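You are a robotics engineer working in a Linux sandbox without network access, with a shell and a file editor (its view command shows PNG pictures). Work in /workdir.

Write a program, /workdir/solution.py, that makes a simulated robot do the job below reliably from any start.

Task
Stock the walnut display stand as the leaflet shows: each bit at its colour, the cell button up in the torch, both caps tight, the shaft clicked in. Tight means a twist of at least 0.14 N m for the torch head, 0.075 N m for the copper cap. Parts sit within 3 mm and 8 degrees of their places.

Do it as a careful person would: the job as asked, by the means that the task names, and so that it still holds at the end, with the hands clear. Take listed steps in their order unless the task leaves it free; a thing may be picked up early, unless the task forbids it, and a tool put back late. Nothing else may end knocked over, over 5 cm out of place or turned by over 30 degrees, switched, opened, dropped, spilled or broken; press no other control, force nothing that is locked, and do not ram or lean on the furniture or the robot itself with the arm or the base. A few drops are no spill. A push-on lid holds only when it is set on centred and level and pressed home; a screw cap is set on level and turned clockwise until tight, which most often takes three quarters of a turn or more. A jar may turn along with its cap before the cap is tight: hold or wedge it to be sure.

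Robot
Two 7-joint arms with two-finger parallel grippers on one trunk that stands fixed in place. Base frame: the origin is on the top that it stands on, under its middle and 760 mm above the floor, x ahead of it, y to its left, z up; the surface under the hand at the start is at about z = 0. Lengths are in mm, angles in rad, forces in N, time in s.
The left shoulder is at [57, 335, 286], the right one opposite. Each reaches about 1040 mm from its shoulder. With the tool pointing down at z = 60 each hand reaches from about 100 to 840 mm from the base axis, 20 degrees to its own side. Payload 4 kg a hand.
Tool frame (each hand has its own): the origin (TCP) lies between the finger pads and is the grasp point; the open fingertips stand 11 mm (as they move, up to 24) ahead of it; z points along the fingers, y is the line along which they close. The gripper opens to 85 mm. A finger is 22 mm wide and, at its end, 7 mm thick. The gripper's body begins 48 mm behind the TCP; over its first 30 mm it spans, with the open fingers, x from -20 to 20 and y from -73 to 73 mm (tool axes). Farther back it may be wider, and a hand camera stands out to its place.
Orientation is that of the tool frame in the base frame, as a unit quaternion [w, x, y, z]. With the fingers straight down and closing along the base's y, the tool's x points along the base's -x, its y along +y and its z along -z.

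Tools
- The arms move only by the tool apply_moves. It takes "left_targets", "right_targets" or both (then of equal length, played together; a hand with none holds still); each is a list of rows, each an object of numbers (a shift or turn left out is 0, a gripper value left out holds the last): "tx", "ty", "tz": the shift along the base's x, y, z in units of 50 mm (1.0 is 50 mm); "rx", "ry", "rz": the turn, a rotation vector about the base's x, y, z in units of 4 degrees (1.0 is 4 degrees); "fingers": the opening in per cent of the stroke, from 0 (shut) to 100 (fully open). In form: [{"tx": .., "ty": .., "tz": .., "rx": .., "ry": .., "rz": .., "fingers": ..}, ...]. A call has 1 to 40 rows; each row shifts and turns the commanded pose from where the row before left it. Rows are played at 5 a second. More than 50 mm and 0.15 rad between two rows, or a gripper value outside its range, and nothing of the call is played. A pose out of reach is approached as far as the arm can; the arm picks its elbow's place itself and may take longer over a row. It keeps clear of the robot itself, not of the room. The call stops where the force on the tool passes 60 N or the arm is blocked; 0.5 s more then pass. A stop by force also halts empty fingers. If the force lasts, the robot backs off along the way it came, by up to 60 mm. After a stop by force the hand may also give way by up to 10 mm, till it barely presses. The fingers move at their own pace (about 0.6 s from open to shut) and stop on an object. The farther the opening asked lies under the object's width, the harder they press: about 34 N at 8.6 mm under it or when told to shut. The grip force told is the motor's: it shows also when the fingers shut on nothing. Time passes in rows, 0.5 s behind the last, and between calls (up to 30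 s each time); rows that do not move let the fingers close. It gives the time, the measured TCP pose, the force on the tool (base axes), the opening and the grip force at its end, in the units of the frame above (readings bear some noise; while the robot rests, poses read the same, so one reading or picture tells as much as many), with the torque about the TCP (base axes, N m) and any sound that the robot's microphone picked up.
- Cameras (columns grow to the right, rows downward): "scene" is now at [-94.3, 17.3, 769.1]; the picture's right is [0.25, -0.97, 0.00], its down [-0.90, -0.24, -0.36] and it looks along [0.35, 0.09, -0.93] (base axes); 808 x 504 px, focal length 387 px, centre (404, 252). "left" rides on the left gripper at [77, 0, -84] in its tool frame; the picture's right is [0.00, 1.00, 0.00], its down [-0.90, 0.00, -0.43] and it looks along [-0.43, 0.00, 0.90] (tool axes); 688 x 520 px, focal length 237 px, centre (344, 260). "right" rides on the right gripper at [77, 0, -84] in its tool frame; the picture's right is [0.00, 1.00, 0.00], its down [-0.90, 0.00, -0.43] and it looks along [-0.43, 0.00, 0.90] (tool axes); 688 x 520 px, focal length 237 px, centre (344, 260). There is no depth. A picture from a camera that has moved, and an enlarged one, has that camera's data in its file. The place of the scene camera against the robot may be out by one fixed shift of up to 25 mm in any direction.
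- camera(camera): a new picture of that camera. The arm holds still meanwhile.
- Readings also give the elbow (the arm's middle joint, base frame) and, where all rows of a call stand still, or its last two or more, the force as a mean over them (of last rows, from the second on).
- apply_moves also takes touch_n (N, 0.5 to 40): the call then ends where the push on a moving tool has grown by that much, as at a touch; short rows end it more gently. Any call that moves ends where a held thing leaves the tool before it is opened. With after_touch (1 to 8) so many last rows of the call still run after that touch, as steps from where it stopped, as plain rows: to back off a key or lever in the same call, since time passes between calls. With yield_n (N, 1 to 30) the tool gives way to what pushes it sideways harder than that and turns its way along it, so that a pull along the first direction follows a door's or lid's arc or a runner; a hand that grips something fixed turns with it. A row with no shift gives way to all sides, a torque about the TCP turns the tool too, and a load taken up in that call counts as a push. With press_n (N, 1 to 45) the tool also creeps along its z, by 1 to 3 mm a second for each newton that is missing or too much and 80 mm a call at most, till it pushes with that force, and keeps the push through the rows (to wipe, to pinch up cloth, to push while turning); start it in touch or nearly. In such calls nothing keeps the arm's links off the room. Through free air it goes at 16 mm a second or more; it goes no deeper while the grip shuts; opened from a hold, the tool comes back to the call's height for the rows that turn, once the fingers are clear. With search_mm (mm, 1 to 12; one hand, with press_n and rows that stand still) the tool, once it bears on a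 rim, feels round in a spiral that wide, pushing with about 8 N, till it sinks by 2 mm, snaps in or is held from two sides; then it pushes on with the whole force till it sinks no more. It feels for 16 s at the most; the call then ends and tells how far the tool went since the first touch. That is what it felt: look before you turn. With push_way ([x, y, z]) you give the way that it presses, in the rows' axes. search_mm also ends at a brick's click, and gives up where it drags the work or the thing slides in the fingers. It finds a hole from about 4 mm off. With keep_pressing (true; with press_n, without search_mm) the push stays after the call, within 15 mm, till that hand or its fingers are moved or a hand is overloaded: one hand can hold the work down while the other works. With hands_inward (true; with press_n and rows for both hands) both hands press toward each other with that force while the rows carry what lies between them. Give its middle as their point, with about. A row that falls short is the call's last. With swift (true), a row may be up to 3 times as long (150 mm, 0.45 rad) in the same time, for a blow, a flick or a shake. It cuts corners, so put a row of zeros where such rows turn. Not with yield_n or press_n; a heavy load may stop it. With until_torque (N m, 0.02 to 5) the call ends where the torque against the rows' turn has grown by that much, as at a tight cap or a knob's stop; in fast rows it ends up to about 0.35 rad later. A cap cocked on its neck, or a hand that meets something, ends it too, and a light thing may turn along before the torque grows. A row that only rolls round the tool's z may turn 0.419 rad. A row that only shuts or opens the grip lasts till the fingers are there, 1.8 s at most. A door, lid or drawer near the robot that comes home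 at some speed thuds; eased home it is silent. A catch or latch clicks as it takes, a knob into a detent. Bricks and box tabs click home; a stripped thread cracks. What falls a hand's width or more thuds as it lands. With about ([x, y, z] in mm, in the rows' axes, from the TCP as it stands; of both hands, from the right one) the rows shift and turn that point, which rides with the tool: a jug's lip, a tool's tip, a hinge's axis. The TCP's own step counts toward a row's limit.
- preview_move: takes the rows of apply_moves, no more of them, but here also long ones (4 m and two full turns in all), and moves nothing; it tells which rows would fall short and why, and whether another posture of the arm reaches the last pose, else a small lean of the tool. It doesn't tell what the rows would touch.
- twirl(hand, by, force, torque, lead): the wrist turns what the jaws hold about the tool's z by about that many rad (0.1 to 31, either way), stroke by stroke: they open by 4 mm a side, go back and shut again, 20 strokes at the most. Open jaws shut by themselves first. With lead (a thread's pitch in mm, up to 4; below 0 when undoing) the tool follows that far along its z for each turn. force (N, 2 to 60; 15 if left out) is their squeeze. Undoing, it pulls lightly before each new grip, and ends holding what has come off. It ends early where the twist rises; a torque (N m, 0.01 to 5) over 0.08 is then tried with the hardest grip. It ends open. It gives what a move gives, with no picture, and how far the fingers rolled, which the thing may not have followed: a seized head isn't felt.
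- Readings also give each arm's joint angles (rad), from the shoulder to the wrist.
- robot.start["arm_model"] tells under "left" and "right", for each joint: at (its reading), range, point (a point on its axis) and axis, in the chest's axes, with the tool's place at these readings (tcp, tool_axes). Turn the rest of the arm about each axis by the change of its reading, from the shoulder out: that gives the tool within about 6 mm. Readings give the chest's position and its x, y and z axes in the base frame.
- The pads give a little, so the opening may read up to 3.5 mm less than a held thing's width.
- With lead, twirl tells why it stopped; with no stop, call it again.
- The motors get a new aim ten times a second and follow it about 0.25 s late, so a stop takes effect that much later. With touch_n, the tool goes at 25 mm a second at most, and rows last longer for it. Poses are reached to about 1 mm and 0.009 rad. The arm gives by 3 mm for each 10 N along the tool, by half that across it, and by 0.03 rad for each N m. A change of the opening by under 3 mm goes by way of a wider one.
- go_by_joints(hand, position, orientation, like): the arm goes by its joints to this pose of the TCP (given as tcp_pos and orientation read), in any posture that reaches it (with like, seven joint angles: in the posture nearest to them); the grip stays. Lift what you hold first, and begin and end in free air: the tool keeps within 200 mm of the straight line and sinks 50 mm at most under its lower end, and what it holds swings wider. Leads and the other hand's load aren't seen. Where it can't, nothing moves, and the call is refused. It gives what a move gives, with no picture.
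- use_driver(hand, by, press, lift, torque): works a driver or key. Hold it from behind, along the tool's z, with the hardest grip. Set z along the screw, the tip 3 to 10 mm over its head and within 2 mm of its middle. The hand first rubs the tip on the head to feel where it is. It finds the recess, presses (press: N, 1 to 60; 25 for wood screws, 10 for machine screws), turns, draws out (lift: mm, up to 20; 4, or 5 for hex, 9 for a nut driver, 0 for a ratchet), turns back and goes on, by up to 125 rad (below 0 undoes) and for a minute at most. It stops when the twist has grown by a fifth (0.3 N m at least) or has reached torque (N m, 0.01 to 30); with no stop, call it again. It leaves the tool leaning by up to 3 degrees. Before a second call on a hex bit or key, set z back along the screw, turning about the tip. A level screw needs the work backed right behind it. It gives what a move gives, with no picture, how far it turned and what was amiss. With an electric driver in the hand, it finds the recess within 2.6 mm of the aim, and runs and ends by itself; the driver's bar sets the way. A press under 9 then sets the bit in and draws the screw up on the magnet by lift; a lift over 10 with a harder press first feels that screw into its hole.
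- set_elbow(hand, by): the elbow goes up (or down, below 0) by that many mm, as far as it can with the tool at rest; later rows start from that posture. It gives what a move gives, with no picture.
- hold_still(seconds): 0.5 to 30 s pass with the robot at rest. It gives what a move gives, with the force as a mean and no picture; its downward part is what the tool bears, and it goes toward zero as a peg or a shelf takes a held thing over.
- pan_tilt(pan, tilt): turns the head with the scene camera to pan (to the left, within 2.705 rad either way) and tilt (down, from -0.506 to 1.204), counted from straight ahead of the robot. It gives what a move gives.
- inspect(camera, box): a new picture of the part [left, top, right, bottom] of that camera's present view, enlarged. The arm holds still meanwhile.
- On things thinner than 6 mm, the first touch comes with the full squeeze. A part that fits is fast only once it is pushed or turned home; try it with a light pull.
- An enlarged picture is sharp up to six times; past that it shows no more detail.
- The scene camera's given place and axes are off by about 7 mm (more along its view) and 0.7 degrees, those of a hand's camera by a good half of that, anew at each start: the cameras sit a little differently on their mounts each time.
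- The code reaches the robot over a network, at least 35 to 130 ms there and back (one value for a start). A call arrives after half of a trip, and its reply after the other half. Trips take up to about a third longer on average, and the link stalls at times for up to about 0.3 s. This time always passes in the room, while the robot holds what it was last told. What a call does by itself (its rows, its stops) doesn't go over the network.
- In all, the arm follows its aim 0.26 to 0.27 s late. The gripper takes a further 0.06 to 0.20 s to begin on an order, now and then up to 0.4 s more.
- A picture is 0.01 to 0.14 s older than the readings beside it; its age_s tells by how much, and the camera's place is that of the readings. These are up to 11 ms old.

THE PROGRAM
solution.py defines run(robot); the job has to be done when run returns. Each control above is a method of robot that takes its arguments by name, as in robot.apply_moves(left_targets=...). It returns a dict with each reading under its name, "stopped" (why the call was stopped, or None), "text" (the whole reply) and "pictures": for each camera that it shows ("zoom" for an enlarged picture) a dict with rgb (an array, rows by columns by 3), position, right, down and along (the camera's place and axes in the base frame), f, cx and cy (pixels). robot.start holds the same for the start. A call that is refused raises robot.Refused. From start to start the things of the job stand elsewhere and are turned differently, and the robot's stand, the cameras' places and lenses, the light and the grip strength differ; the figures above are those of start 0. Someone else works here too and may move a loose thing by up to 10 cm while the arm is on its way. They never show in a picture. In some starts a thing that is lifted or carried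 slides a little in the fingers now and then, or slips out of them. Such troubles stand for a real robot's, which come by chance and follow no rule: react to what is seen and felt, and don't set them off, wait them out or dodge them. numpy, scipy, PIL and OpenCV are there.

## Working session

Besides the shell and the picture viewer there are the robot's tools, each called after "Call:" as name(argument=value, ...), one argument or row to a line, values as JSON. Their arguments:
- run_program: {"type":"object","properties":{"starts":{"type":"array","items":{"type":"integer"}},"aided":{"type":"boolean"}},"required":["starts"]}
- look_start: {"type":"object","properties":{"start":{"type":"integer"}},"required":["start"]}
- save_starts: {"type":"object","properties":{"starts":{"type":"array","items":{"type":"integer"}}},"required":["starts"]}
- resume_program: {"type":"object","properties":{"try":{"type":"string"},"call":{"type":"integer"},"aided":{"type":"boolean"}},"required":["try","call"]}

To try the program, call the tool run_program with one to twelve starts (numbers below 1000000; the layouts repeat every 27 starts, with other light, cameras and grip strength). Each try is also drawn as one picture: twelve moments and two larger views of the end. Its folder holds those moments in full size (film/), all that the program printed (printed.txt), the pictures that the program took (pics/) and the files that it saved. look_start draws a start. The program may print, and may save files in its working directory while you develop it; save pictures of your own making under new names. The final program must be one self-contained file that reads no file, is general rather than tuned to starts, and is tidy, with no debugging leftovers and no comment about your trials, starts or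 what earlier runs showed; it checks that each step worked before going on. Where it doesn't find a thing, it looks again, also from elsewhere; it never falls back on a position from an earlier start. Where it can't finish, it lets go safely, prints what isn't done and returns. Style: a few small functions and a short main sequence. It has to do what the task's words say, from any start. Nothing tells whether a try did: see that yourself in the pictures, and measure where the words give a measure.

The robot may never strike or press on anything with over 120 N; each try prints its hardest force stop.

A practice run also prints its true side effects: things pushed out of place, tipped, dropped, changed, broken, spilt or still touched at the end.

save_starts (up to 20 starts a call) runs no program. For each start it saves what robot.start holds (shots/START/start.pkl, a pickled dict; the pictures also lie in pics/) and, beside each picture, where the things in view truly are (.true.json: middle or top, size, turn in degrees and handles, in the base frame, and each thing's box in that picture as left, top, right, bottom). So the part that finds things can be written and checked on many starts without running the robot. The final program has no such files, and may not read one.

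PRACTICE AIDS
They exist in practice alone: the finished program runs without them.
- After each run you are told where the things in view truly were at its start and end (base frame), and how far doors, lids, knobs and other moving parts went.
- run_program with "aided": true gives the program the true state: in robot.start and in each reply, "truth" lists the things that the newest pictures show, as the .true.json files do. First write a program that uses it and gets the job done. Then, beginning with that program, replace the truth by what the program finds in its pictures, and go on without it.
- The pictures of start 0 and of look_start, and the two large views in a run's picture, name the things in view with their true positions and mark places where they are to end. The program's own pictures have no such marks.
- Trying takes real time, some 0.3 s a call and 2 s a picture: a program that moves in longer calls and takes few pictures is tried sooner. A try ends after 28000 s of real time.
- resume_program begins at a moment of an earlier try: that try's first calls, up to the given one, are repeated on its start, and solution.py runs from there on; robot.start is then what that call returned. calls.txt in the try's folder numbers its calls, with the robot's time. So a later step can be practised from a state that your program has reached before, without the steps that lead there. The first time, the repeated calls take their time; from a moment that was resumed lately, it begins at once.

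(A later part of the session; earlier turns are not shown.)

```bash
cd /workdir/dev; cat src/c_motion.py src/d_plan.py
```

```text
# ---------------------------------------------------------------- moving a hand

SLIDE = 33  # how far a load may slide down between the pads on its way


def path(start, end, step=40, whole_turns=0):
    """Poses from start to end, a row apart: a straight line, a swing of the tool's z and a roll."""
    axis = np.cross(start[:3, 2], end[:3, 2])
    swing = unit(axis) * np.arctan2(norm(axis), start[:3, 2] @ end[:3, 2])
    roll = turn_of(inv(rigid(turn=swing) @ start) @ end)[2] + 2 * np.pi * whole_turns
    shift = (end - start)[:3, 3]
    count = int(np.ceil(max(norm(shift) / step, np.hypot(norm(swing), roll) / 0.145) - 0.01))
    poses = []
    for share in np.arange(1, count + 1) / max(count, 1):
        poses.append(rigid(turn=swing * share) @ start @ rigid(turn=(0, 0, roll * share)))
        poses[-1][:3, 3] = start[:3, 3] + shift * share
    return poses


def rows_through(poses):
    keys = "tx", "ty", "tz", "rx", "ry", "rz"
    return [dict(zip(keys, map(float, [*(b - a)[:3, 3] / 50, *turn_of(b @ inv(a)) / (4 * DEG)])))
            for a, b in zip(poses, poses[1:])]


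class Hand:
    """One arm with its gripper and camera.

    pose is where the tool is. aim is where its rows count from: the robot does not tell it, and
    the tool scatters round it, the more so after long rows, so it is averaged over the moves since a stop.
    """

    def __init__(self, robot, side):
        self.robot, self.side, self.sign = robot, side, 1 if side == "left" else -1
        self.lens = Lens(side + " camera", local=LENS)
        self.parking = pose(290, 520 * self.sign, 330, 150 * self.sign) @ DOWN
        self.reply, self.load, self.span, self.parked = robot.start, None, 0, False
        self.pose, self.aim, self.moves, self.heard = self.measured, self.measured, 0, ""
        self.lens.compare(reported_pose(robot.start["pictures"][side]), self.measured)

    def reading(self, name):
        return self.reply[f"{self.side}_{name}"]

    @property
    def measured(self):
        w, *xyz = self.reading("orientation")
        return rigid(self.reading("tcp_pos"), Rotation.from_quat([*xyz, w]).as_rotvec())

    @property
    def opening(self):
        return self.reading("opening")

    def call(self, control, stride=20, **arguments):
        """Uses a control that ends with a step of about that stride; tells why it stopped, if it did."""
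        try:
            self.reply = getattr(self.robot, control)(**arguments)
        except self.robot.Refused as refusal:
            self.aim, self.moves = self.pose, 1
            return str(refusal)
        before, self.pose = self.pose, self.measured
        self.heard += self.reply.get("heard") or ""
        if self.reply["stopped"] or not self.is_at(self.aim):
            self.aim, self.moves = self.pose, 1
        elif norm((self.pose - before)[:3, 3]) > 2:
            weight = 1 / (1 + (stride / 20) ** 2)
            self.moves = min(self.moves + weight, 8)
            self.aim = blend(self.aim, self.pose, weight / self.moves)
        self.check_load()
        return self.reply["stopped"]

    def rows(self, rows, **guard):
        stride = 50 * norm([rows[-1].get(key, 0) for key in ("tx", "ty", "tz")])
        return self.call("apply_moves", stride, **{self.side + "_targets": rows}, **guard)

    def play(self, poses, opening=None, **guard):
        """Goes through poses; tells why it stopped, if it did."""
        for first in range(0, len(poses), 40):
            stretch = poses[first:first + 40]
            rows, self.aim = rows_through([self.aim, *stretch]), stretch[-1]
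            if opening is not None:
                rows[len(rows) // 2]["fingers"] = min(opening / 0.85, 100)
            reason = self.rows(rows, **guard)
            if reason or not self.is_at(stretch[-1]):
                return reason
        return None

    def move(self, target, step=40, **guard):
        return self.play(path(self.aim, target, step), **guard)

    def grip(self, opening):
        self.rows([{"fingers": min(opening / 0.85, 100)}])

    def check_load(self):
        """Notes the loss of what the hand should hold."""
        if self.load and self.opening < self.span / 2:
            part, self.load = self.load, None
            part.last, part.parent, part.local = part.middle, None, None
            raise Mishap(f"the {part.name} slipped out of the fingers")

    def is_at(self, target):
        off = inv(target) @ self.measured
        return norm(off[:3, 3]) < 6 and norm(turn_of(off)) < 0.04

    def preview(self, poses):
        return self.robot.preview_move(**{self.side + "_targets": rows_through([self.aim, *poses])})["text"]

    def can_reach(self, target):
        """Whether the robot knows a posture that takes the tool there, clear of its own body."""
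        poses = path(self.aim, raised(target, 120), whole_turns=self.way_round(target))[::-4][::-1]
        text = self.preview([*poses, target])
        return "fall short" not in text or "another" in text

    def by_joints(self, target):
        """Goes to a pose in free air and takes the usual posture there."""
        *xyz, w = Rotation.from_matrix(target[:3, :3]).as_quat()
        self.aim, self.moves = target, 8
        self.call("go_by_joints", hand=self.side, position=target[:3, 3].tolist(),
                  orientation=[float(value) for value in (w, *xyz)],
                  like=unwound(posture(self.sign, target)).tolist())

    def is_contorted(self):
        """Whether the elbow or the wrist has strayed from the usual posture."""
        off = np.abs(self.reading("joint angles") - unwound(posture(self.sign, self.measured)))
        return (norm(self.reading("elbow") - elbow_for(self.sign, self.measured)) > 160
                or np.any(off[:6] > [1.6, 0.7, 1.6, 0.7, 1.6, 0.7]))

    def way_round(self, target):
        """The whole turns to add to the shortest roll so that the wrist stays within its range."""
        wanted = self.sign * (posture(self.sign, target)[6] - self.reading("joint angles")[6])
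        return round((wanted - turn_of(inv(self.pose) @ target)[2]) / (2 * np.pi))

    def picture(self, box):
        picture = self.robot.inspect(camera=self.side, box=[int(round(side)) for side in box])["pictures"]["zoom"]
        self.lens.compare(reported_pose(picture), self.measured)
        view = View(picture, self.lens, self.opening)
        self.pose = view.tool
        return view

    def look(self, point, half_width):
        """An enlarged picture of what lies round a point."""
        camera = self.robot.start["pictures"][self.side]
        x, y, z = apply(inv(self.measured @ self.lens.pose), point)
        size = np.array(camera["rgb"].shape[1::-1])
        half = size / 2 * np.clip(2 * camera["f"] * half_width / z / size[0], 1 / 6, 0.99)
        centre = np.clip([camera["cx"] + camera["f"] * x / z, camera["cy"] + camera["f"] * y / z], half, size - half)
        return self.picture([*centre - half, *centre + half])


def route(hand, target, obstacles):
    """Poses along a low way over to a target that keeps the hand and its load clear of everything."""
    points = hand_points(round(hand.opening))[::3]
    if hand.load:
        slid = raised(hand.pose @ hand.load.local, 10 - SLIDE)
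        points = np.vstack([points, apply(inv(hand.pose) @ slid, hand.load.corners)])
    heights = np.array([hand.aim[2, 3], target[2, 3]])
    start, end = raised(hand.aim, heights.min() - heights[0]), raised(target, heights.min() - heights[1])
    straight = [start, *path(start, end, 30 if hand.load else 38, hand.way_round(target))]
    shares, sideways = np.linspace(0, 1, len(straight)), unit(np.cross((end - start)[:3, 3], [0, 0, 1]))
    ways = []
    for bulge in (0, -40, 40, -80, 80) if len(straight) > 4 else (0,):
        poses = [rigid(bulge * np.sin(np.pi * share) * sideways) @ where for share, where in zip(shares, straight)]
        rise = obstacles.headroom(np.vstack([apply(where, points) for where in poses]))
        rises = np.interp(shares, (0, 1), np.maximum(heights - heights.min(), rise))
        poses = [raised(where, by) for where, by in zip(poses, rises)]
        if not bulge or min(slack(hand.sign, where) for where in poses) > 0.15:
            gap = obstacles.clearance(np.vstack([apply(where, points) for where in poses]))
            ways.append((max(rise, 0) * bool(hand.load) + abs(bulge) / 3 - 10 * gap, poses))
    return min(ways, key=lambda way: way[0])[1]


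def glide(hand, target, obstacles, opening=None):
    """Takes a hand up, over and down to a pose by rows; tells whether it got there."""
    corners = [hand.aim, *route(hand, target, obstacles), target]
    hand.play([where for start, end in zip(corners, corners[1:]) for where in path(start, end, 45)], opening)
    return hand.is_at(target)


def travel(bench, hand, target, opening=None):
    """Takes a hand to a pose in free air, changing the arm's posture where it is in the way."""
    if hand.parked:
        hand.parked, hand.moves = False, 0.2
    obstacles = bench.obstacles()
    if hand.is_contorted():
        hand.move(raised(route(hand, target, obstacles)[0], 70))
        hand.by_joints(hand.aim)
    if glide(hand, target, obstacles, opening):
        return
    way = route(hand, target, obstacles)
    up, over = (raised(end, max(way[0][2, 3], way[-1][2, 3]) + 90 - end[2, 3]) for end in (hand.aim, target))
    hand.move(up)
    hand.by_joints(over)
    if not hand.is_at(over):
        glide(hand, raised(hand.parking, 70), obstacles)
        hand.by_joints(hand.aim)
    if not glide(hand, target, obstacles, opening):
        bench.failures.append((hand, target, 10))
        raise Mishap(f"the {hand.side} hand cannot get there")
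# ---------------------------------------------------------------- choosing a grasp

LEANS = 0, 15, -15, 28, -28, 42, -42, 56    # of the tool, for a part that stays the same way up
TIPPING_LEANS = 25, 35, 45, 55, 65          # for one that is turned a quarter over on its way
WIDEST = 78                                 # that the fingers can take


@dataclass
class Goal:
    """Where a part is to rest: on what (None for the table) and in which pose on it."""
    parent: Thing
    local: np.ndarray
    depth: float = 0    # how far it is put in
    drop: float = 0     # how much farther it slides in when let go
    cost: float = 0

    @property
    def pose(self):
        """The part's pose when it is let go."""
        return raised(self.local if self.parent is None else self.parent.pose @ self.local, self.drop)


@dataclass
class Grip:
    tool: np.ndarray    # the tool's pose on the part
    span: float         # the part's width between the pads
    up: np.ndarray      # the part's own direction that is up when it is put down
    cost: float


@dataclass
class Plan:
    hand: Hand
    grip: Grip
    goal: Goal
    cost: float


def grip_frames(part):
    """Frames on a part whose z is up as it rests, and along whose y the fingers can close."""
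    up = part.pose[2, :3]
    if abs(up[2]) > 0.75:
        return [pose(pitch=0 if up[2] > 0 else 180) @ pose(yaw=360 * k / part.faces) for k in range(part.faces)]
    step = {2: 90, 6: 30, 24: 0.1}[part.faces]
    side = pose(yaw=step * round(np.arctan2(up[1], up[0]) / DEG / step), pitch=90)
    return [side @ pose(yaw=yaw) for yaw in (0, 90, 180, 270)]


def tip_level(corners, reach):
    """Where along an axis the fingertips end: by reach past the part's middle, or just short of its end."""
    low, middle = corners.min(), (corners.min() + corners.max()) / 2
    return max(low + 0.4 + 0.15 * (middle - low), middle - reach)


def keeping_holds(part, frame, corners):
    """Holds that keep a part the same way up: x and z of the fingertips' middle, lean and cost."""
    touching = corners[corners[:, 1] > corners[:, 1].max() - 0.2]
    holds, offsets, top, middle = part.holds, part.offsets, touching[:, 2].max(), 0
    if part.upset(frame[:3, 2]):
        middle, aside = (corners[:, 0].min() + corners[:, 0].max()) / 2, max(np.ptp(corners[:, 0]) / 4, 7)
        offsets = [by for by in aside * np.array([0, 0.5, -0.5, 1, -1])
                   if touching[:, 0].min() - 8 < middle + by < touching[:, 0].max() + 8]
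        holds = [tip_level(corners[:, 2], 9)]
    for lean, (rank, hold), offset in itertools.product(LEANS, enumerate(holds), offsets):
        sine = np.sin(lean * DEG)
        if hold < top:
            x = middle + offset - sine * min((top - hold) / 3, 10)
            yield x, hold + 11 * abs(sine), lean, 0.7 * rank + abs(offset) / 30


def tipping_holds(part, frame, corners, side):
    """The same for holds that tip a part over till the frame's x, or its opposite, is up."""
    along = side * corners[:, 0]
    touching = along[corners[:, 1] > corners[:, 1].max() - 0.2]
    for lean in TIPPING_LEANS:
        sine, cosine = np.sin(lean * DEG), np.cos(lean * DEG)
        low = tip_level(corners[:, 2], 22 * sine)
        bite = (corners[:, 2].min() + corners[:, 2].max()) / 2 - low
        holds = [*part.holds, part.depth + 1.5] if side * frame[2, 0] > 0.9 else []
        for hold in [*holds, tip_level(along, 22 * cosine)]:
            covered = hold + 22 * cosine + bite * np.array([-cosine / sine, sine / cosine])
            overlap = min(covered[1], touching.max()) - max(covered[0], touching.min())
            if overlap > -0.5:
                yield side * (hold + 11 * cosine), low + 11 * sine, side * lean, 8 / (overlap + 2)


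def grips(part):
    """The ways to hold a part as it rests, the best first."""
    found = []
    for frame in grip_frames(part):
        corners = apply(inv(frame), part.corners)
        span, y = np.ptp(corners[:, 1]), (corners[:, 1].min() + corners[:, 1].max()) / 2
        kinds = [(frame[:3, 2], keeping_holds(part, frame, corners))]
        if part.upset(frame[:3, 2]):
            kinds += [(side * frame[:3, 0], tipping_holds(part, frame, corners, side)) for side in (1, -1)]
        for up, holds in kinds if span < WIDEST else ():
            for x, z, lean, cost in holds:
                tool = frame @ pose(x, y, z, pitch=lean) @ DOWN @ pose(z=-fingertip(span))
                leans = np.arccos(np.clip(-np.array([part.pose[2, :3], up]) @ tool[:3, 2], -1, 1)) / DEG
                found.append(Grip(tool, span, up, cost + np.mean((leans / 15) ** 1.5) + span / 20))
    return sorted(found, key=lambda grip: grip.cost)


def strain(hand, tool):
    """0 if the arm takes a pose with ease, more as it gets awkward, and infinite if it cannot."""
    free = min(slack(hand.sign, tool), slack(hand.sign, raised(tool, 90)) + 0.05)
    wrist = apply(tool, [0, 0, -WRIST])
    if free < 0.04 or norm((wrist - SHOULDER * [1, -hand.sign, 1])[:2]) < 150:
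        return np.inf
    return 30 * max(0.45 - free, 0) ** 2 + max(-hand.sign * tool[1, 3] - 30, 0) / 60


def blindness(tool, goal):
    """0 if the hand's camera looks well down on a goal, more as its view gets grazing."""
    return 20 * max(0.5 - unit((tool @ LENS - goal.pose)[:3, 3] - [0, 0, goal.depth])[2], 0)


class Planner:
    """Weighs the ways to move one part while all else stays where it is."""

    def __init__(self, bench, part):
        self.bench, self.part, self.obstacles, self.costs = bench, part, bench.obstacles(but=part), {}

    def cost_at(self, hand, tool, span):
        key = hand.side, round(span), np.round(tool * [30, 30, 30, 1.5]).astype(int).tobytes()
        if key not in self.costs:
            cost = strain(hand, tool)
            self.costs[key] = cost if cost == np.inf else cost + self.obstacles.crowding(tool, span + GAP)
        return self.costs[key] + self.bench.bad_luck(hand, tool)

    def best(self, goals):
        """The easiest way to take the part to one of the goals; None if there is none."""
        best, least, goals = None, np.inf, sorted(goals, key=lambda goal: goal.cost)
        ends = np.reshape([goal.pose for goal in goals], (-1, 4, 4))
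        for grip, hand in itertools.product(grips(self.part), self.bench.hands):
            pick, cost = self.part.pose @ grip.tool, grip.cost + hand.parked
            fitting = np.abs(ends[:, 2, 2] - grip.up[2]) < 0.1
            if not fitting.any() or cost + goals[0].cost >= least or self.cost_at(hand, pick, grip.span) == np.inf:
                continue
            wrist = posture(hand.sign, pick)[6]
            cost += self.cost_at(hand, pick, grip.span) + 0.2 * abs(wrist - hand.reading("joint angles")[6])
            for goal, end in zip(itertools.compress(goals, fitting), ends[fitting] @ grip.tool):
                rolled = 1 - goal.pose[2, :3] @ grip.up
                total = cost + goal.cost + 12 * (rolled > 0.01) + 10 * rolled
                total += self.cost_at(hand, end, grip.span) if total < least else 0
                total += 0.2 * abs(wrist - posture(hand.sign, end)[6]) + blindness(end, goal) if total < least else 0
                if total < least:
                    best, least = Plan(hand, grip, goal, total), total
        return best

    def seats(self):
        """The seat in each way round; failing that, the part may be let go once it is a third in."""
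        part = self.part
        ways = [(part.depth, part.drop, 0)] + [(part.depth / 3, part.drop + part.depth * 2 / 3, 8)] * (part.depth > 5)
        return [Goal(part.holder, pose(*part.seat) @ pose(yaw=360 * k / part.turns), *way)
                for way in ways for k in range(part.turns)]

    def rests(self):
        """Poses in which the part could be set down on bare table, or back in its nest."""
        part, room = self.part, self.obstacles.room()
        frames = [frame for frame in grip_frames(part)[:4] if np.ptp(part.corners @ frame[:3, 1]) < WIDEST]
        ups = [frame[:3, axis] * side for frame in frames[:1 if abs(part.pose[2, 2]) > 0.75 else 2]
               for axis, side in ((2, 1), (0, 1), (0, -1))]
        for up, spot in itertools.product(np.unique(np.round(ups, 5) + 0, axis=0), list(free_spots(room, part))):
            turn = rigid(turn=Rotation.align_vectors([[0, 0, 1]], [up])[0].as_rotvec()) @ rigid(-part.centre)
            corners = apply(turn, part.corners)
            lowest, height = corners[:, 2].min(), np.ptp(corners[:, 2])
            slender = height / min(cv2.minAreaRect(corners[corners[:, 2] < lowest + height / 2, :2].astype("f"))[1])
            for yaw in range(0, 360, 30) if slender < 8.3 and part.upset(up) <= part.upset(part.pose[2]) else ():
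                where = pose(*spot, yaw) @ raised(turn, -lowest)
                if map_value(room, apply(where, [*part.corners, part.centre])).min() > 9:
                    yield Goal(None, where, cost=slender ** 2 / 8)
        yield Goal(part.tray, pose(*part.nest), 19 - apply(pose(*part.nest), part.corners)[:, 2].min())

    def detours(self):
        """The rests in each way round, with the cost of going on from them to the seat."""
        part, origin, goals, seats = self.part, (self.part.parent, self.part.local), [], self.seats()
        for rest in list(self.rests()):
            part.parent, part.local = rest.parent, rest.local
            onward = self.best(seats)
            cost = rest.cost + 4 + (onward.cost if onward else 40 + 20 * part.upset(part.pose[2]))
            goals += [Goal(rest.parent, rest.local @ pose(yaw=yaw), rest.depth, cost=cost)
                      for yaw in range(0, 360, 360 // min(part.faces, part.turns))]
        part.parent, part.local = origin
        return goals

    def shove(self):
        """A hand, and the first and last pose of its shut fingers as they push the part toward more room."""
        corners, room, ways = apply(self.part.pose, self.part.corners), self.obstacles.room(), []
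        hull = cv2.convexHull(corners[:, :2].astype(np.float32))[:, 0]
        outline = dotted(sides_of([level(hull, 0)]), 2)[0]
        for heading, length in itertools.product(range(0, 360, 10), (25, 50, 90, 140, 200)):
            way = pose(*self.part.middle[:2], corners[:, 2].min() + 1.5, heading)
            track = apply(way, np.outer(np.linspace(0, length, 20), [1, 0, 0]))
            if map_value(room, track).min() > 0 and 130 < track[-1, 0] < 520:
                along, aside, _ = apply(inv(way), outline).T
                gained = min(map_value(room, outline + length * way[:3, 0]).min(), 40)
                ways.append((length / 15 - gained, way @ pose(along[np.abs(aside) < 12].min()), length))
        for _, way, length in sorted(ways, key=lambda way: way[0])[:60]:
            options = []
            for hand, yaw, lean in itertools.product(self.bench.hands, range(0, 360, 90), (0, 25, -25)):
                tools = [way @ pose(x, 0, abs(lean) / 5, yaw, lean) @ DOWN @ pose(z=-fingertip(0))
                         for x in np.linspace(-18, length - 10, 4)]
                options.append((sum(self.cost_at(hand, tool, -GAP) for tool in tools), hand, tools[0], tools[-1]))
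            cost, *best = min(options, key=lambda option: option[0])
            if cost < 60:
                return best
        raise Mishap(f"no hand can get at the {self.part.name}")


def free_spots(room, part, count=6):
    """Bare places on the table, those at a handy distance from the robot first."""
    merit = np.minimum(room, 60) - np.abs(GROUND[..., 0] - 320) / 8 - norm(GROUND - part.middle, axis=2) / 30
    merit[(room < 25) | (np.abs(GROUND[..., 0] - 330) > 180) | (np.abs(GROUND[..., 1]) > 470)] = -np.inf
    while count and merit.max() > -np.inf:
        spot, count = GROUND[np.unravel_index(merit.argmax(), merit.shape)], count - 1
        merit[norm(GROUND - spot, axis=2) < 90] = -np.inf
        yield spot


def plan_move(bench, part):
    """The easiest move toward the seat whose two ends the robot says that it can reach, if there is one."""
    planner = Planner(bench, part)
    goals, detours = planner.seats(), None
    for _ in range(15):
        plan = planner.best(goals)
        if detours is None and (plan is None or plan.cost > 22):
            detours = planner.detours()
            goals += detours
            plan = planner.best(goals)
        if plan is None:
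            break
        make_room(bench, plan.hand)
        ends = (end @ plan.grip.tool for end in (part.pose, plan.goal.pose))
        beyond = next((tool for tool in ends if not plan.hand.can_reach(tool)), None)
        if beyond is None:
            return plan
        bench.failures.append((plan.hand, beyond, np.inf))
    return None
```

```bash
cd /workdir/dev; cat src/a_model.py
```

```text
"""Stocks the walnut display stand in the order that its leaflet shows.

Lengths are in mm. A pose is a 4 x 4 matrix, in the base frame unless said otherwise.
Things are found by fitting models of their edges to the hand cameras' pictures.
"""
import contextlib
import functools
import itertools
from dataclasses import dataclass, field

import cv2
import numpy as np
from scipy.fft import fft2, ifft2
from scipy.linalg import null_space
from scipy.ndimage import gaussian_filter, grey_dilation, grey_opening
from scipy.optimize import least_squares, linear_sum_assignment
from scipy.spatial import ConvexHull
from scipy.spatial.transform import Rotation

DEG = np.pi / 180
GAP = 9                 # the fingers open this much wider than a part
inv = np.linalg.inv
norm = np.linalg.norm


class Mishap(Exception):
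    """A step did not work out."""


# ---------------------------------------------------------------- geometry

def rigid(shift=(0, 0, 0), turn=(0, 0, 0)):
    """The pose with this origin and this rotation vector."""
    matrix = np.eye(4)
    matrix[:3, :3] = cv2.Rodrigues(np.array(turn, float))[0]
    matrix[:3, 3] = shift
    return matrix


def pose(x=0, y=0, z=0, yaw=0, pitch=0):
    """The pose at x, y, z, turned about z and then about its own y by so many degrees."""
    return rigid((x, y, z), (0, 0, yaw * DEG)) @ rigid(turn=(0, pitch * DEG, 0))


def turn_of(matrix):
    return Rotation.from_matrix(matrix[:3, :3]).as_rotvec()


def apply(matrix, points):
    return np.asarray(points, float) @ matrix[:3, :3].T + matrix[:3, 3]


def raised(matrix, by):
    return pose(z=by) @ matrix


def blend(start, end, share):
    """The pose that lies a share of the way from one pose to another."""
    between = rigid(turn=share * turn_of(end @ inv(start))) @ start
    between[:3, 3] = start[:3, 3] + share * (end - start)[:3, 3]
    return between


def unit(vectors):
    return vectors / np.maximum(norm(vectors, axis=-1, keepdims=True), 1e-9)


def ring(radius, corners=24):
    angles = np.arange(corners) * 2 * np.pi / corners
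    return radius * np.c_[np.cos(angles), np.sin(angles)]


def hexagon(flats):
    return ring(flats / np.sqrt(3), 6)


def oblong(length, width):
    return np.array([[1, -1], [1, 1], [-1, 1], [-1, -1]]) * [length / 2, width / 2]


def level(outline, z, x=0, y=0):
    return np.c_[outline + [x, y], np.full(len(outline), z)]


def prism(outline, low, high, top=None):
    """Corners of the convex solid from an outline up to the same or another one."""
    return np.vstack([level(outline, low), level(outline if top is None else top, high)])


# ---------------------------------------------------------------- the things of the job

@dataclass(eq=False)
class Thing:
    """A rigid body; it rides on its parent, or on the table if it has none."""
    name: str
    solids: list = field(default_factory=list)   # convex pieces
    lines: list = field(default_factory=list)    # closed lines on its upper side, or under its foot
    holes: list = field(default_factory=list)    # the same, and darker inside than outside
    parent: object = None
    local: np.ndarray = None                     # pose on the parent; None while unknown

    @property
    def pose(self):
        return self.local if self.parent is None else self.parent.pose @ self.local

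    def put(self, parent, where):
        self.parent, self.local = parent, where if parent is None else inv(parent.pose) @ where


@dataclass(eq=False)
class Part(Thing):
    """A thing to be stocked. Its axis is z, and its foot is at its origin."""
    tray: Thing = None
    nest: tuple = ()          # its place in the tray
    holder: Thing = None
    seat: tuple = ()          # its place on the holder
    depth: float = 0          # how far it is put into the holder
    drop: float = 0           # how much farther it slides in when let go
    faces: int = 24           # ways round in which it can be gripped
    turns: int = 24           # ways round in which it may sit
    holds: tuple = ()         # heights over its origin where the fingertips may end, best first
    offsets: tuple = (0,)     # places along its x where it may be gripped
    colour: tuple = None      # of its first solid: hue and leeway in degrees, least saturation
    clicks: bool = False      # whether it is pressed home till it clicks
    torque: float = 0         # with which it is screwed tight
    last: np.ndarray = None   # where its middle was when it got lost

    @property
    def corners(self):
        return np.vstack(self.solids)

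    @property
    def size(self):
        return np.ptp(self.corners, axis=0)

    @property
    def centre(self):
        return np.array([0, 0, self.corners[:, 2].max() / 2])

    @property
    def middle(self):
        return apply(self.pose, self.centre)

    @property
    def heights(self):
        return apply(self.pose, self.corners)[:, 2]

    def places(self, things):
        """Its seat and its nest, as far as they are on these things: on what, and in which pose on it."""
        return [(on, pose(*at)) for on, at in ((self.holder, self.seat), (self.tray, self.nest)) if on in things]

    def upset(self, up):
        """By how many quarter turns it is tipped over when a direction of its own is up."""
        return round(abs(up[2] - pose(*self.seat)[2, 2]))


@dataclass(eq=False)
class Lens(Thing):
    """A hand's camera, with its true pose in the tool frame.

    The pose that comes with a picture is steady but biased; the tool's reading is true but noisy.
    """
    gains: np.ndarray = 1.0                      # what makes white look white
    biases: list = field(default_factory=list)
    unbias: np.ndarray = None

    def compare(self, reported, tool):
        eye = tool @ LENS
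        self.biases.append([*(reported - eye)[:3, 3], *turn_of(reported @ inv(eye))])
        self.unbias = rigid(*-np.mean(self.biases, axis=0).reshape(2, 3))

    def tool_at(self, reported):
        eye = self.unbias @ reported
        eye[:3, 3] = reported[:3, 3] + self.unbias[:3, 3]
        return eye @ inv(LENS)


def board(name, length, width, height, holes):
    lines = [level(oblong(length, width), height)]
    return Thing(name, [prism(oblong(length, width), 0, height)], lines,
                 [level(outline, height - 0.4, x, y) for outline, x, y in holes])


def make_leaflet():
    """A sheet that leans back from its foot; steps stand in for its bulk."""
    edges = 150 * np.linspace(0, 1, 13) ** 1.3
    steps = [prism(oblong(425, 200 - y) + [0, 99 + y / 2], 0, 1.8 * back) for y, back in itertools.pairwise(edges)]
    sheet = apply(rigid(turn=(61 * DEG, 0, 0)), level(oblong(420, 304), 0, 0, 152))
    return Thing("leaflet", steps, holes=[sheet[::-1]])


BIT_NESTS = [(x, y) for y in (-22, 16) for x in (-42, 0, 42)]
NEEDLE = 110            # where the red end of the compass's needle points
RAIL_HOLES = [(21 * k - 52.5, 2.5) for k in range(6)]


def make_boards():
    stand = board("stand", 260, 116, 32, [
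        (hexagon(25.6), -102, 28), (hexagon(22.6), -50, 28), (hexagon(18.6), 0, 28),
        (ring(6.15), 48, 28), (oblong(17.6, 7.5), 100, 28), (oblong(131.8, 21.8), -54, -27),
        (ring(23), 48, -27), (oblong(34.4, 5.7), 103, -27)])
    beige = board("beige tray", 144, 168, 19, [
        (hexagon(25.4), -50, 56), (ring(9.8), -10, 58), (ring(6.2), 22, 42),
        (oblong(17.4, 7.4), 50, 62), (hexagon(18.3), 46, -4)])
    grey = board("grey tray", 144, 168, 19, [
        (hexagon(22.4), -32, 60), (ring(4.5), 30, 60),
        *[(ring(4.5), x, y) for x, y in BIT_NESTS]])
    return stand, beige, grey


def make_parts(stand, beige, grey):
    """The parts, in the leaflet's order."""
    barrel = Part("torch barrel", [prism(hexagon(24), 0, 63), prism(ring(11.4), 63, 71)],
                  holes=[level(ring(10), 71)],
                  tray=beige, nest=(-50, 56, 5), holder=stand, seat=(-102, 28, 10), depth=22,
                  faces=6, turns=6, holds=(33, 42), colour=(82, 26, 0.28))
    handle = Part("driver handle", [prism(hexagon(21), 0, 56), prism(ring(9.5), 56, 62, ring(7)),
                                    prism(ring(7), 62, 77)],
                  holes=[level(ring(3.9), 77)],
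                  tray=grey, nest=(-32, 60, 5), holder=stand, seat=(-50, 28, 10), depth=22,
                  faces=6, turns=6, holds=(29, 25, 36), colour=(25, 15, 0.42))
    capsule = Part("copper capsule", [prism(hexagon(17), 3.2, 43.2), prism(hexagon(17), 0, 3.2),
                                      prism(ring(6.3), 44, 51)],
                   holes=[level(ring(4.8), 51)],
                   tray=beige, nest=(46, -4, 5), holder=stand, seat=(0, 28, 10), depth=22,
                   faces=6, turns=6, holds=(25, 29), colour=(20, 15, 0.4))
    cell = Part("cell", [prism(ring(9), 0, 49), prism(ring(9), 49, 57), prism(ring(9), 57, 63.5)],
                [level(ring(5.5), 63.6)],
                tray=beige, nest=(-10, 58, 5), holder=barrel, seat=(0, 0, 5.5), depth=32, drop=33.5,
                holds=(34,), colour=(272, 30, 0.2))
    cap = Part("copper cap", [prism(ring(10), 0, 14), prism(ring(10), 14, 18, ring(7.2))],
               holes=[level(ring(6.8), 0)[::-1]],
               tray=beige, nest=(2, -4, 19), holder=capsule, seat=(0, 0, 48.3), depth=2.7,
               holds=(3,), colour=(18, 15, 0.35), torque=0.12)
    head = Part("torch head", [prism(ring(15), 0, 25), prism(ring(15), 25, 29.5)],
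                [level(ring(12.2), 28.8), level(ring(3.1), 26)], [level(ring(12), 0)[::-1]],
                tray=beige, nest=(-46, 0, 19), holder=barrel, seat=(0, 0, 68.4), depth=2.6,
                holds=(7, 13), torque=0.21)
    shaft = Part("extension shaft", [prism(ring(6), 36, 62), prism(hexagon(6.35), 0.6, 36)],
                 tray=grey, nest=(30, 60, 5), holder=handle, seat=(0, 0, 63.5), depth=13.5,
                 turns=6, holds=(38, 44), clicks=True)
    pen = Part("pen", [prism(ring(5.5), 29, 111), prism(ring(5.5), 2, 29), prism(ring(3), 111, 119)],
               tray=beige, nest=(22, 42, 5), holder=stand, seat=(48, 28, 10), depth=22,
               holds=(66, 80), colour=(182, 25, 0.25))
    bar = Part("pry bar", [prism(oblong(16, 6), 2, 80), prism(oblong(16, 6), 80, 100, oblong(16, 1))],
               tray=beige, nest=(50, 62, 5), holder=stand, seat=(100, 28, 10), depth=22,
               faces=2, turns=1, holds=(46, 60))
    rail = Part("bit rail", [prism(oblong(130, 20), 0, 16)],
                [level(ring(3), 16, x, -6) for x, _ in RAIL_HOLES],
                [level(ring(4.2), 16, x, y) for x, y in RAIL_HOLES],
                tray=grey, nest=(0, -63, 19), holder=stand, seat=(-54, -27, 26), depth=6,
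                faces=2, turns=1, holds=(10,), offsets=(0, -21, 30, 40, 48))
    bit = [prism(hexagon(6.35), 20.5, 35), prism(hexagon(6.35), 0.7, 20.5), prism(ring(3), 35, 50, ring(2))]
    bits = [Part(f"{name} bit", bit, tray=grey, nest=(*nest, 5), holder=rail, seat=(*hole, 3), depth=13,
                 faces=6, holds=(19, 25))
            for name, nest, hole in zip(("red", "orange", "yellow", "green", "blue", "white"),
                                        BIT_NESTS, RAIL_HOLES)]
    compass = Part("compass", [prism(ring(22), 0.7, 17)], [level(ring(18.3), 17)],
                   tray=beige, nest=(-34, -56, 19), holder=stand, seat=(48, -27, 26), depth=6,
                   turns=1, holds=(10,))
    token = Part("token", [prism(ring(17.5), 0, 4)],
                 tray=beige, nest=(37, -60, 23, 90, 90), holder=stand, seat=(103, -29, 40, 90, 90), depth=10,
                 holds=(6, 9), colour=(42, 15, 0.42))
    return [barrel, handle, capsule, cell, cap, head, shaft, pen, bar, rail, *bits, compass, token]


# ---------------------------------------------------------------- the robot's body

DOWN = np.diag([-1.0, 1, -1, 1])
LENS = pose(77, 0, -84, pitch=-25.6) @ pose(yaw=90)
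JOINT_LIMITS = np.array([3.05, 2.2, 3.05, 2.53, 3.05, 2.04, 3.05])
SHOULDER, UPPER_ARM, FOREARM, WRIST = np.array([57, 335, 286]), 420.8, 314.3, 309.5
TRUNK = [prism(oblong(110, 90) + [-60, 0], 0, 900),
         prism(ring(52) + [57, 333], 0, 340), prism(ring(52) + [57, -333], 0, 340)]


def fingertip(opening):
    """How far the fingers reach beyond the TCP."""
    return 24.5 - 13.5 * (max(opening, 0) / 85) ** 2.6


@functools.lru_cache(None)
def hand_solids(opening):
    """The hand as eight-cornered pieces in the tool frame, each with its grain."""
    def slab(x0, x1, y0, y1, z):
        return np.array([[[x, y, z] for y in (y0, y1)] for x in (x0, x1)], float)

    tip, pad, knuckle = fingertip(opening), opening / 2, 61.5 + min(opening, 60) / 9
    finger = [slab(-11, 11, pad, pad + 7.2, tip), slab(-11, 11, pad, pad + 7.2, tip - 6),
              slab(-11, 11, pad, pad + 13, tip - 7), slab(-11, 11, pad, pad + 13, tip - 38),
              slab(-14, 14, pad + 3, pad + 30, tip - 46), slab(-14, 14, 15, knuckle, -62),
              slab(-14, 14, 15, knuckle, -88)]
    pieces = [(np.array(finger[k:k + 2]) * [1, side, 1], 4 if k < 3 else 7)
              for k in range(len(finger) - 1) for side in (1, -1)]
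    for *outline, front, back, grain in [
            (-20, 20, -42, 42, -48, -100, 8), (-38, 38, -38, 38, -100, -170, 9),
            (-54, -30, -16, 16, -82, -120, 8), (40, 102, -14, 14, -82, -116, 8),
            (35, 80, -46, 46, -140, -170, 14), (-48, 48, -48, 48, -170, -360, 24)]:
        pieces.append((np.array([slab(*outline, front), slab(*outline, back)]), grain))
    return pieces


@functools.lru_cache(None)
def hand_points(opening):
    """Points all over the hand's surface, in the tool frame."""
    points = []
    for corners, grain in hand_solids(opening):
        counts = [2 + int(norm(np.diff(corners, axis=k), axis=-1).max() / grain) for k in range(3)]
        shares = [np.linspace([1, 0], [0, 1], count) for count in counts]
        inside = np.zeros(counts, bool)
        inside[1:-1, 1:-1, 1:-1] = True
        points.append(np.einsum("ai,bj,ck,ijkx->abcx", *shares, corners)[~inside])
    return np.vstack(points)


def elbow_for(sign, tool, swivel=0.35):
    """Where the elbow of the left (sign 1) or right arm usually is: up and a little outward."""
    shoulder = SHOULDER * [1, sign, 1]
    reach = apply(tool, [0, 0, -WRIST]) - shoulder
    along = unit(reach)
    ahead = (UPPER_ARM ** 2 - FOREARM ** 2 + reach @ reach) / (2 * norm(reach))
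    up = unit([0, 0, 1] - along[2] * along)
    outward = np.cos(swivel) * up + sign * np.sin(swivel) * np.cross(up, along)
    return shoulder + ahead * along + np.sqrt(max(UPPER_ARM ** 2 - ahead ** 2, 0)) * outward


def posture(sign, tool):
    """The arm's usual joint angles for a pose of the tool."""
    shoulder, elbow, wrist = SHOULDER * [1, sign, 1], elbow_for(sign, tool), apply(tool, [0, 0, -WRIST])
    frame, angles = np.eye(3), []
    for link in (elbow - shoulder, wrist - elbow, tool[:3, 2]):
        x, y, z = frame.T @ link
        angles += [np.arctan2(y, x), np.arctan2(np.hypot(x, y), z)]
        frame = frame @ pose(yaw=angles[-2] / DEG, pitch=angles[-1] / DEG)[:3, :3]
    x, y, _ = frame.T @ tool[:3, 0]
    return np.array([*angles, np.arctan2(-y, -x)]) * [-sign, 1, sign, 1, sign, 1, sign]


def unwound(angles):
    """Takes out of a posture the opposed turns of joints 1 and 3 that come with an upright upper arm."""
    first, second, third, *others = angles
    if second < 0.45 or third < -1.2:
        return np.array([first - third, second * np.cos(third), 0, *others])
    return angles


def slack(sign, tool):
    """How many rad the arm is from a joint's limit or from a stretched elbow or wrist."""
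    angles = posture(sign, tool)
    return min((JOINT_LIMITS - np.abs(angles)).min(), angles[3] - 0.3, angles[5] - 0.2)


# ---------------------------------------------------------------- what is in the way

CELL = 5    # of the map of the table
FAR_OFF = [prism(oblong(200, 2000) + [790, 0], 0, 1200),    # the wall, and the corners that are hard to see into
           *(prism(oblong(400, 400) + [600, y], 0, 280) for y in (-790, 790))]
GROUND = np.stack(np.meshgrid(np.arange(-100, 700, CELL), np.arange(-700, 700, CELL), 0, indexing="ij"), -1)[:, :, 0]


def map_value(chart, points):
    cells = np.round((points - GROUND[0, 0])[:, :2] / CELL).astype(int)
    return chart[tuple(np.clip(cells, 0, np.array(chart.shape) - 1).T)]


def footprints(solids):
    """Each solid as an upright block: centre, heading, half sizes, corner radius and top."""
    blocks = []
    for solid in solids:
        outline = cv2.convexHull(solid[:, :2].astype(np.float32))
        centre, size, heading = cv2.minAreaRect(outline)
        radius = min(size) / 2 if cv2.contourArea(outline) < 0.85 * np.prod(size) else 0
        blocks.append([*centre, heading * DEG, *(np.array(size) / 2 - radius), radius, solid[:, 2].max()])
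    return np.reshape(blocks, (-1, 7))


def distances(points, block):
    """How far points are beside a block and above it."""
    x, y, heading, half_x, half_y, radius, top = block
    dx, dy, dz = (points - [x, y, top]).T
    u = np.abs(dx * np.cos(heading) + dy * np.sin(heading)) - half_x
    v = np.abs(dy * np.cos(heading) - dx * np.sin(heading)) - half_y
    return np.maximum(np.hypot(np.maximum(u, 0), np.maximum(v, 0)) - radius, 0), np.maximum(dz, 0)


def near_by(blocks, points, reach):
    """The blocks that may be within reach of the points."""
    low, high = points.min(0), points.max(0)
    extents = np.hypot(blocks[:, 3:4], blocks[:, 4:5]) + blocks[:, 5:6] + reach
    beside = np.all((low[:2] - extents < blocks[:, :2]) & (blocks[:, :2] < high[:2] + extents), axis=1)
    return blocks[beside & (blocks[:, -1] + reach > low[2])]


class Obstacles:
    """Known solids, and a map of how high the unknown things on the table may be."""

    def __init__(self, solids, clutter):
        self.blocks, self.fixed, self.clutter = footprints(solids), footprints(TRUNK + FAR_OFF), clutter

    def clearance(self, points, berth=13):
        """How much more than a berth the points keep from the robot's body and the room, up to 10 mm."""
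        return min([10, *(np.min(np.hypot(*distances(points, block)) - berth)
                          for block in near_by(self.fixed, points, 10 + np.max(berth)))])

    def crowding(self, tool, opening, horizon=8):
        """0 if the hand has room in a pose, more as it gets tight, and infinite if it would touch."""
        own = hand_points(round(opening))
        points = apply(raised(tool, 0.7), own)
        gaps = [points[:, 2].min(), self.clearance(points, np.where(own[:, 2] > -20, 6, 13))]
        for block in near_by(self.blocks, points, horizon):
            gaps.append(np.hypot(*distances(points[points[:, 2] < block[-1] + horizon], block)).min())
        if min(gaps) < 1.2:
            return np.inf
        buried = np.count_nonzero(map_value(self.clutter, points) > points[:, 2])
        return np.sum(np.maximum(horizon - np.array(gaps), 0) ** 2) / 16 + np.sqrt(buried) / 2

    def headroom(self, points):
        """How far points must rise to be well above everything."""
        rises = [np.max(map_value(grey_dilation(self.clutter, 7), points) + 20 - points[:, 2])]
        for block in self.blocks:
            low = points[points[:, 2] < block[-1] + 15]
            rises.append(block[-1] + 15 - low[distances(low, block)[0] < 20, 2].min(initial=np.inf))
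        return max(rises)

    def room(self):
        """A map of the distance to the nearest thing."""
        taken = self.clutter > 0
        for block in [*self.blocks, *self.fixed]:
            taken |= distances(GROUND.reshape(-1, 3), block)[0].reshape(taken.shape) == 0
        return CELL * cv2.distanceTransform((~taken).astype(np.uint8), cv2.DIST_L2, 3)
```

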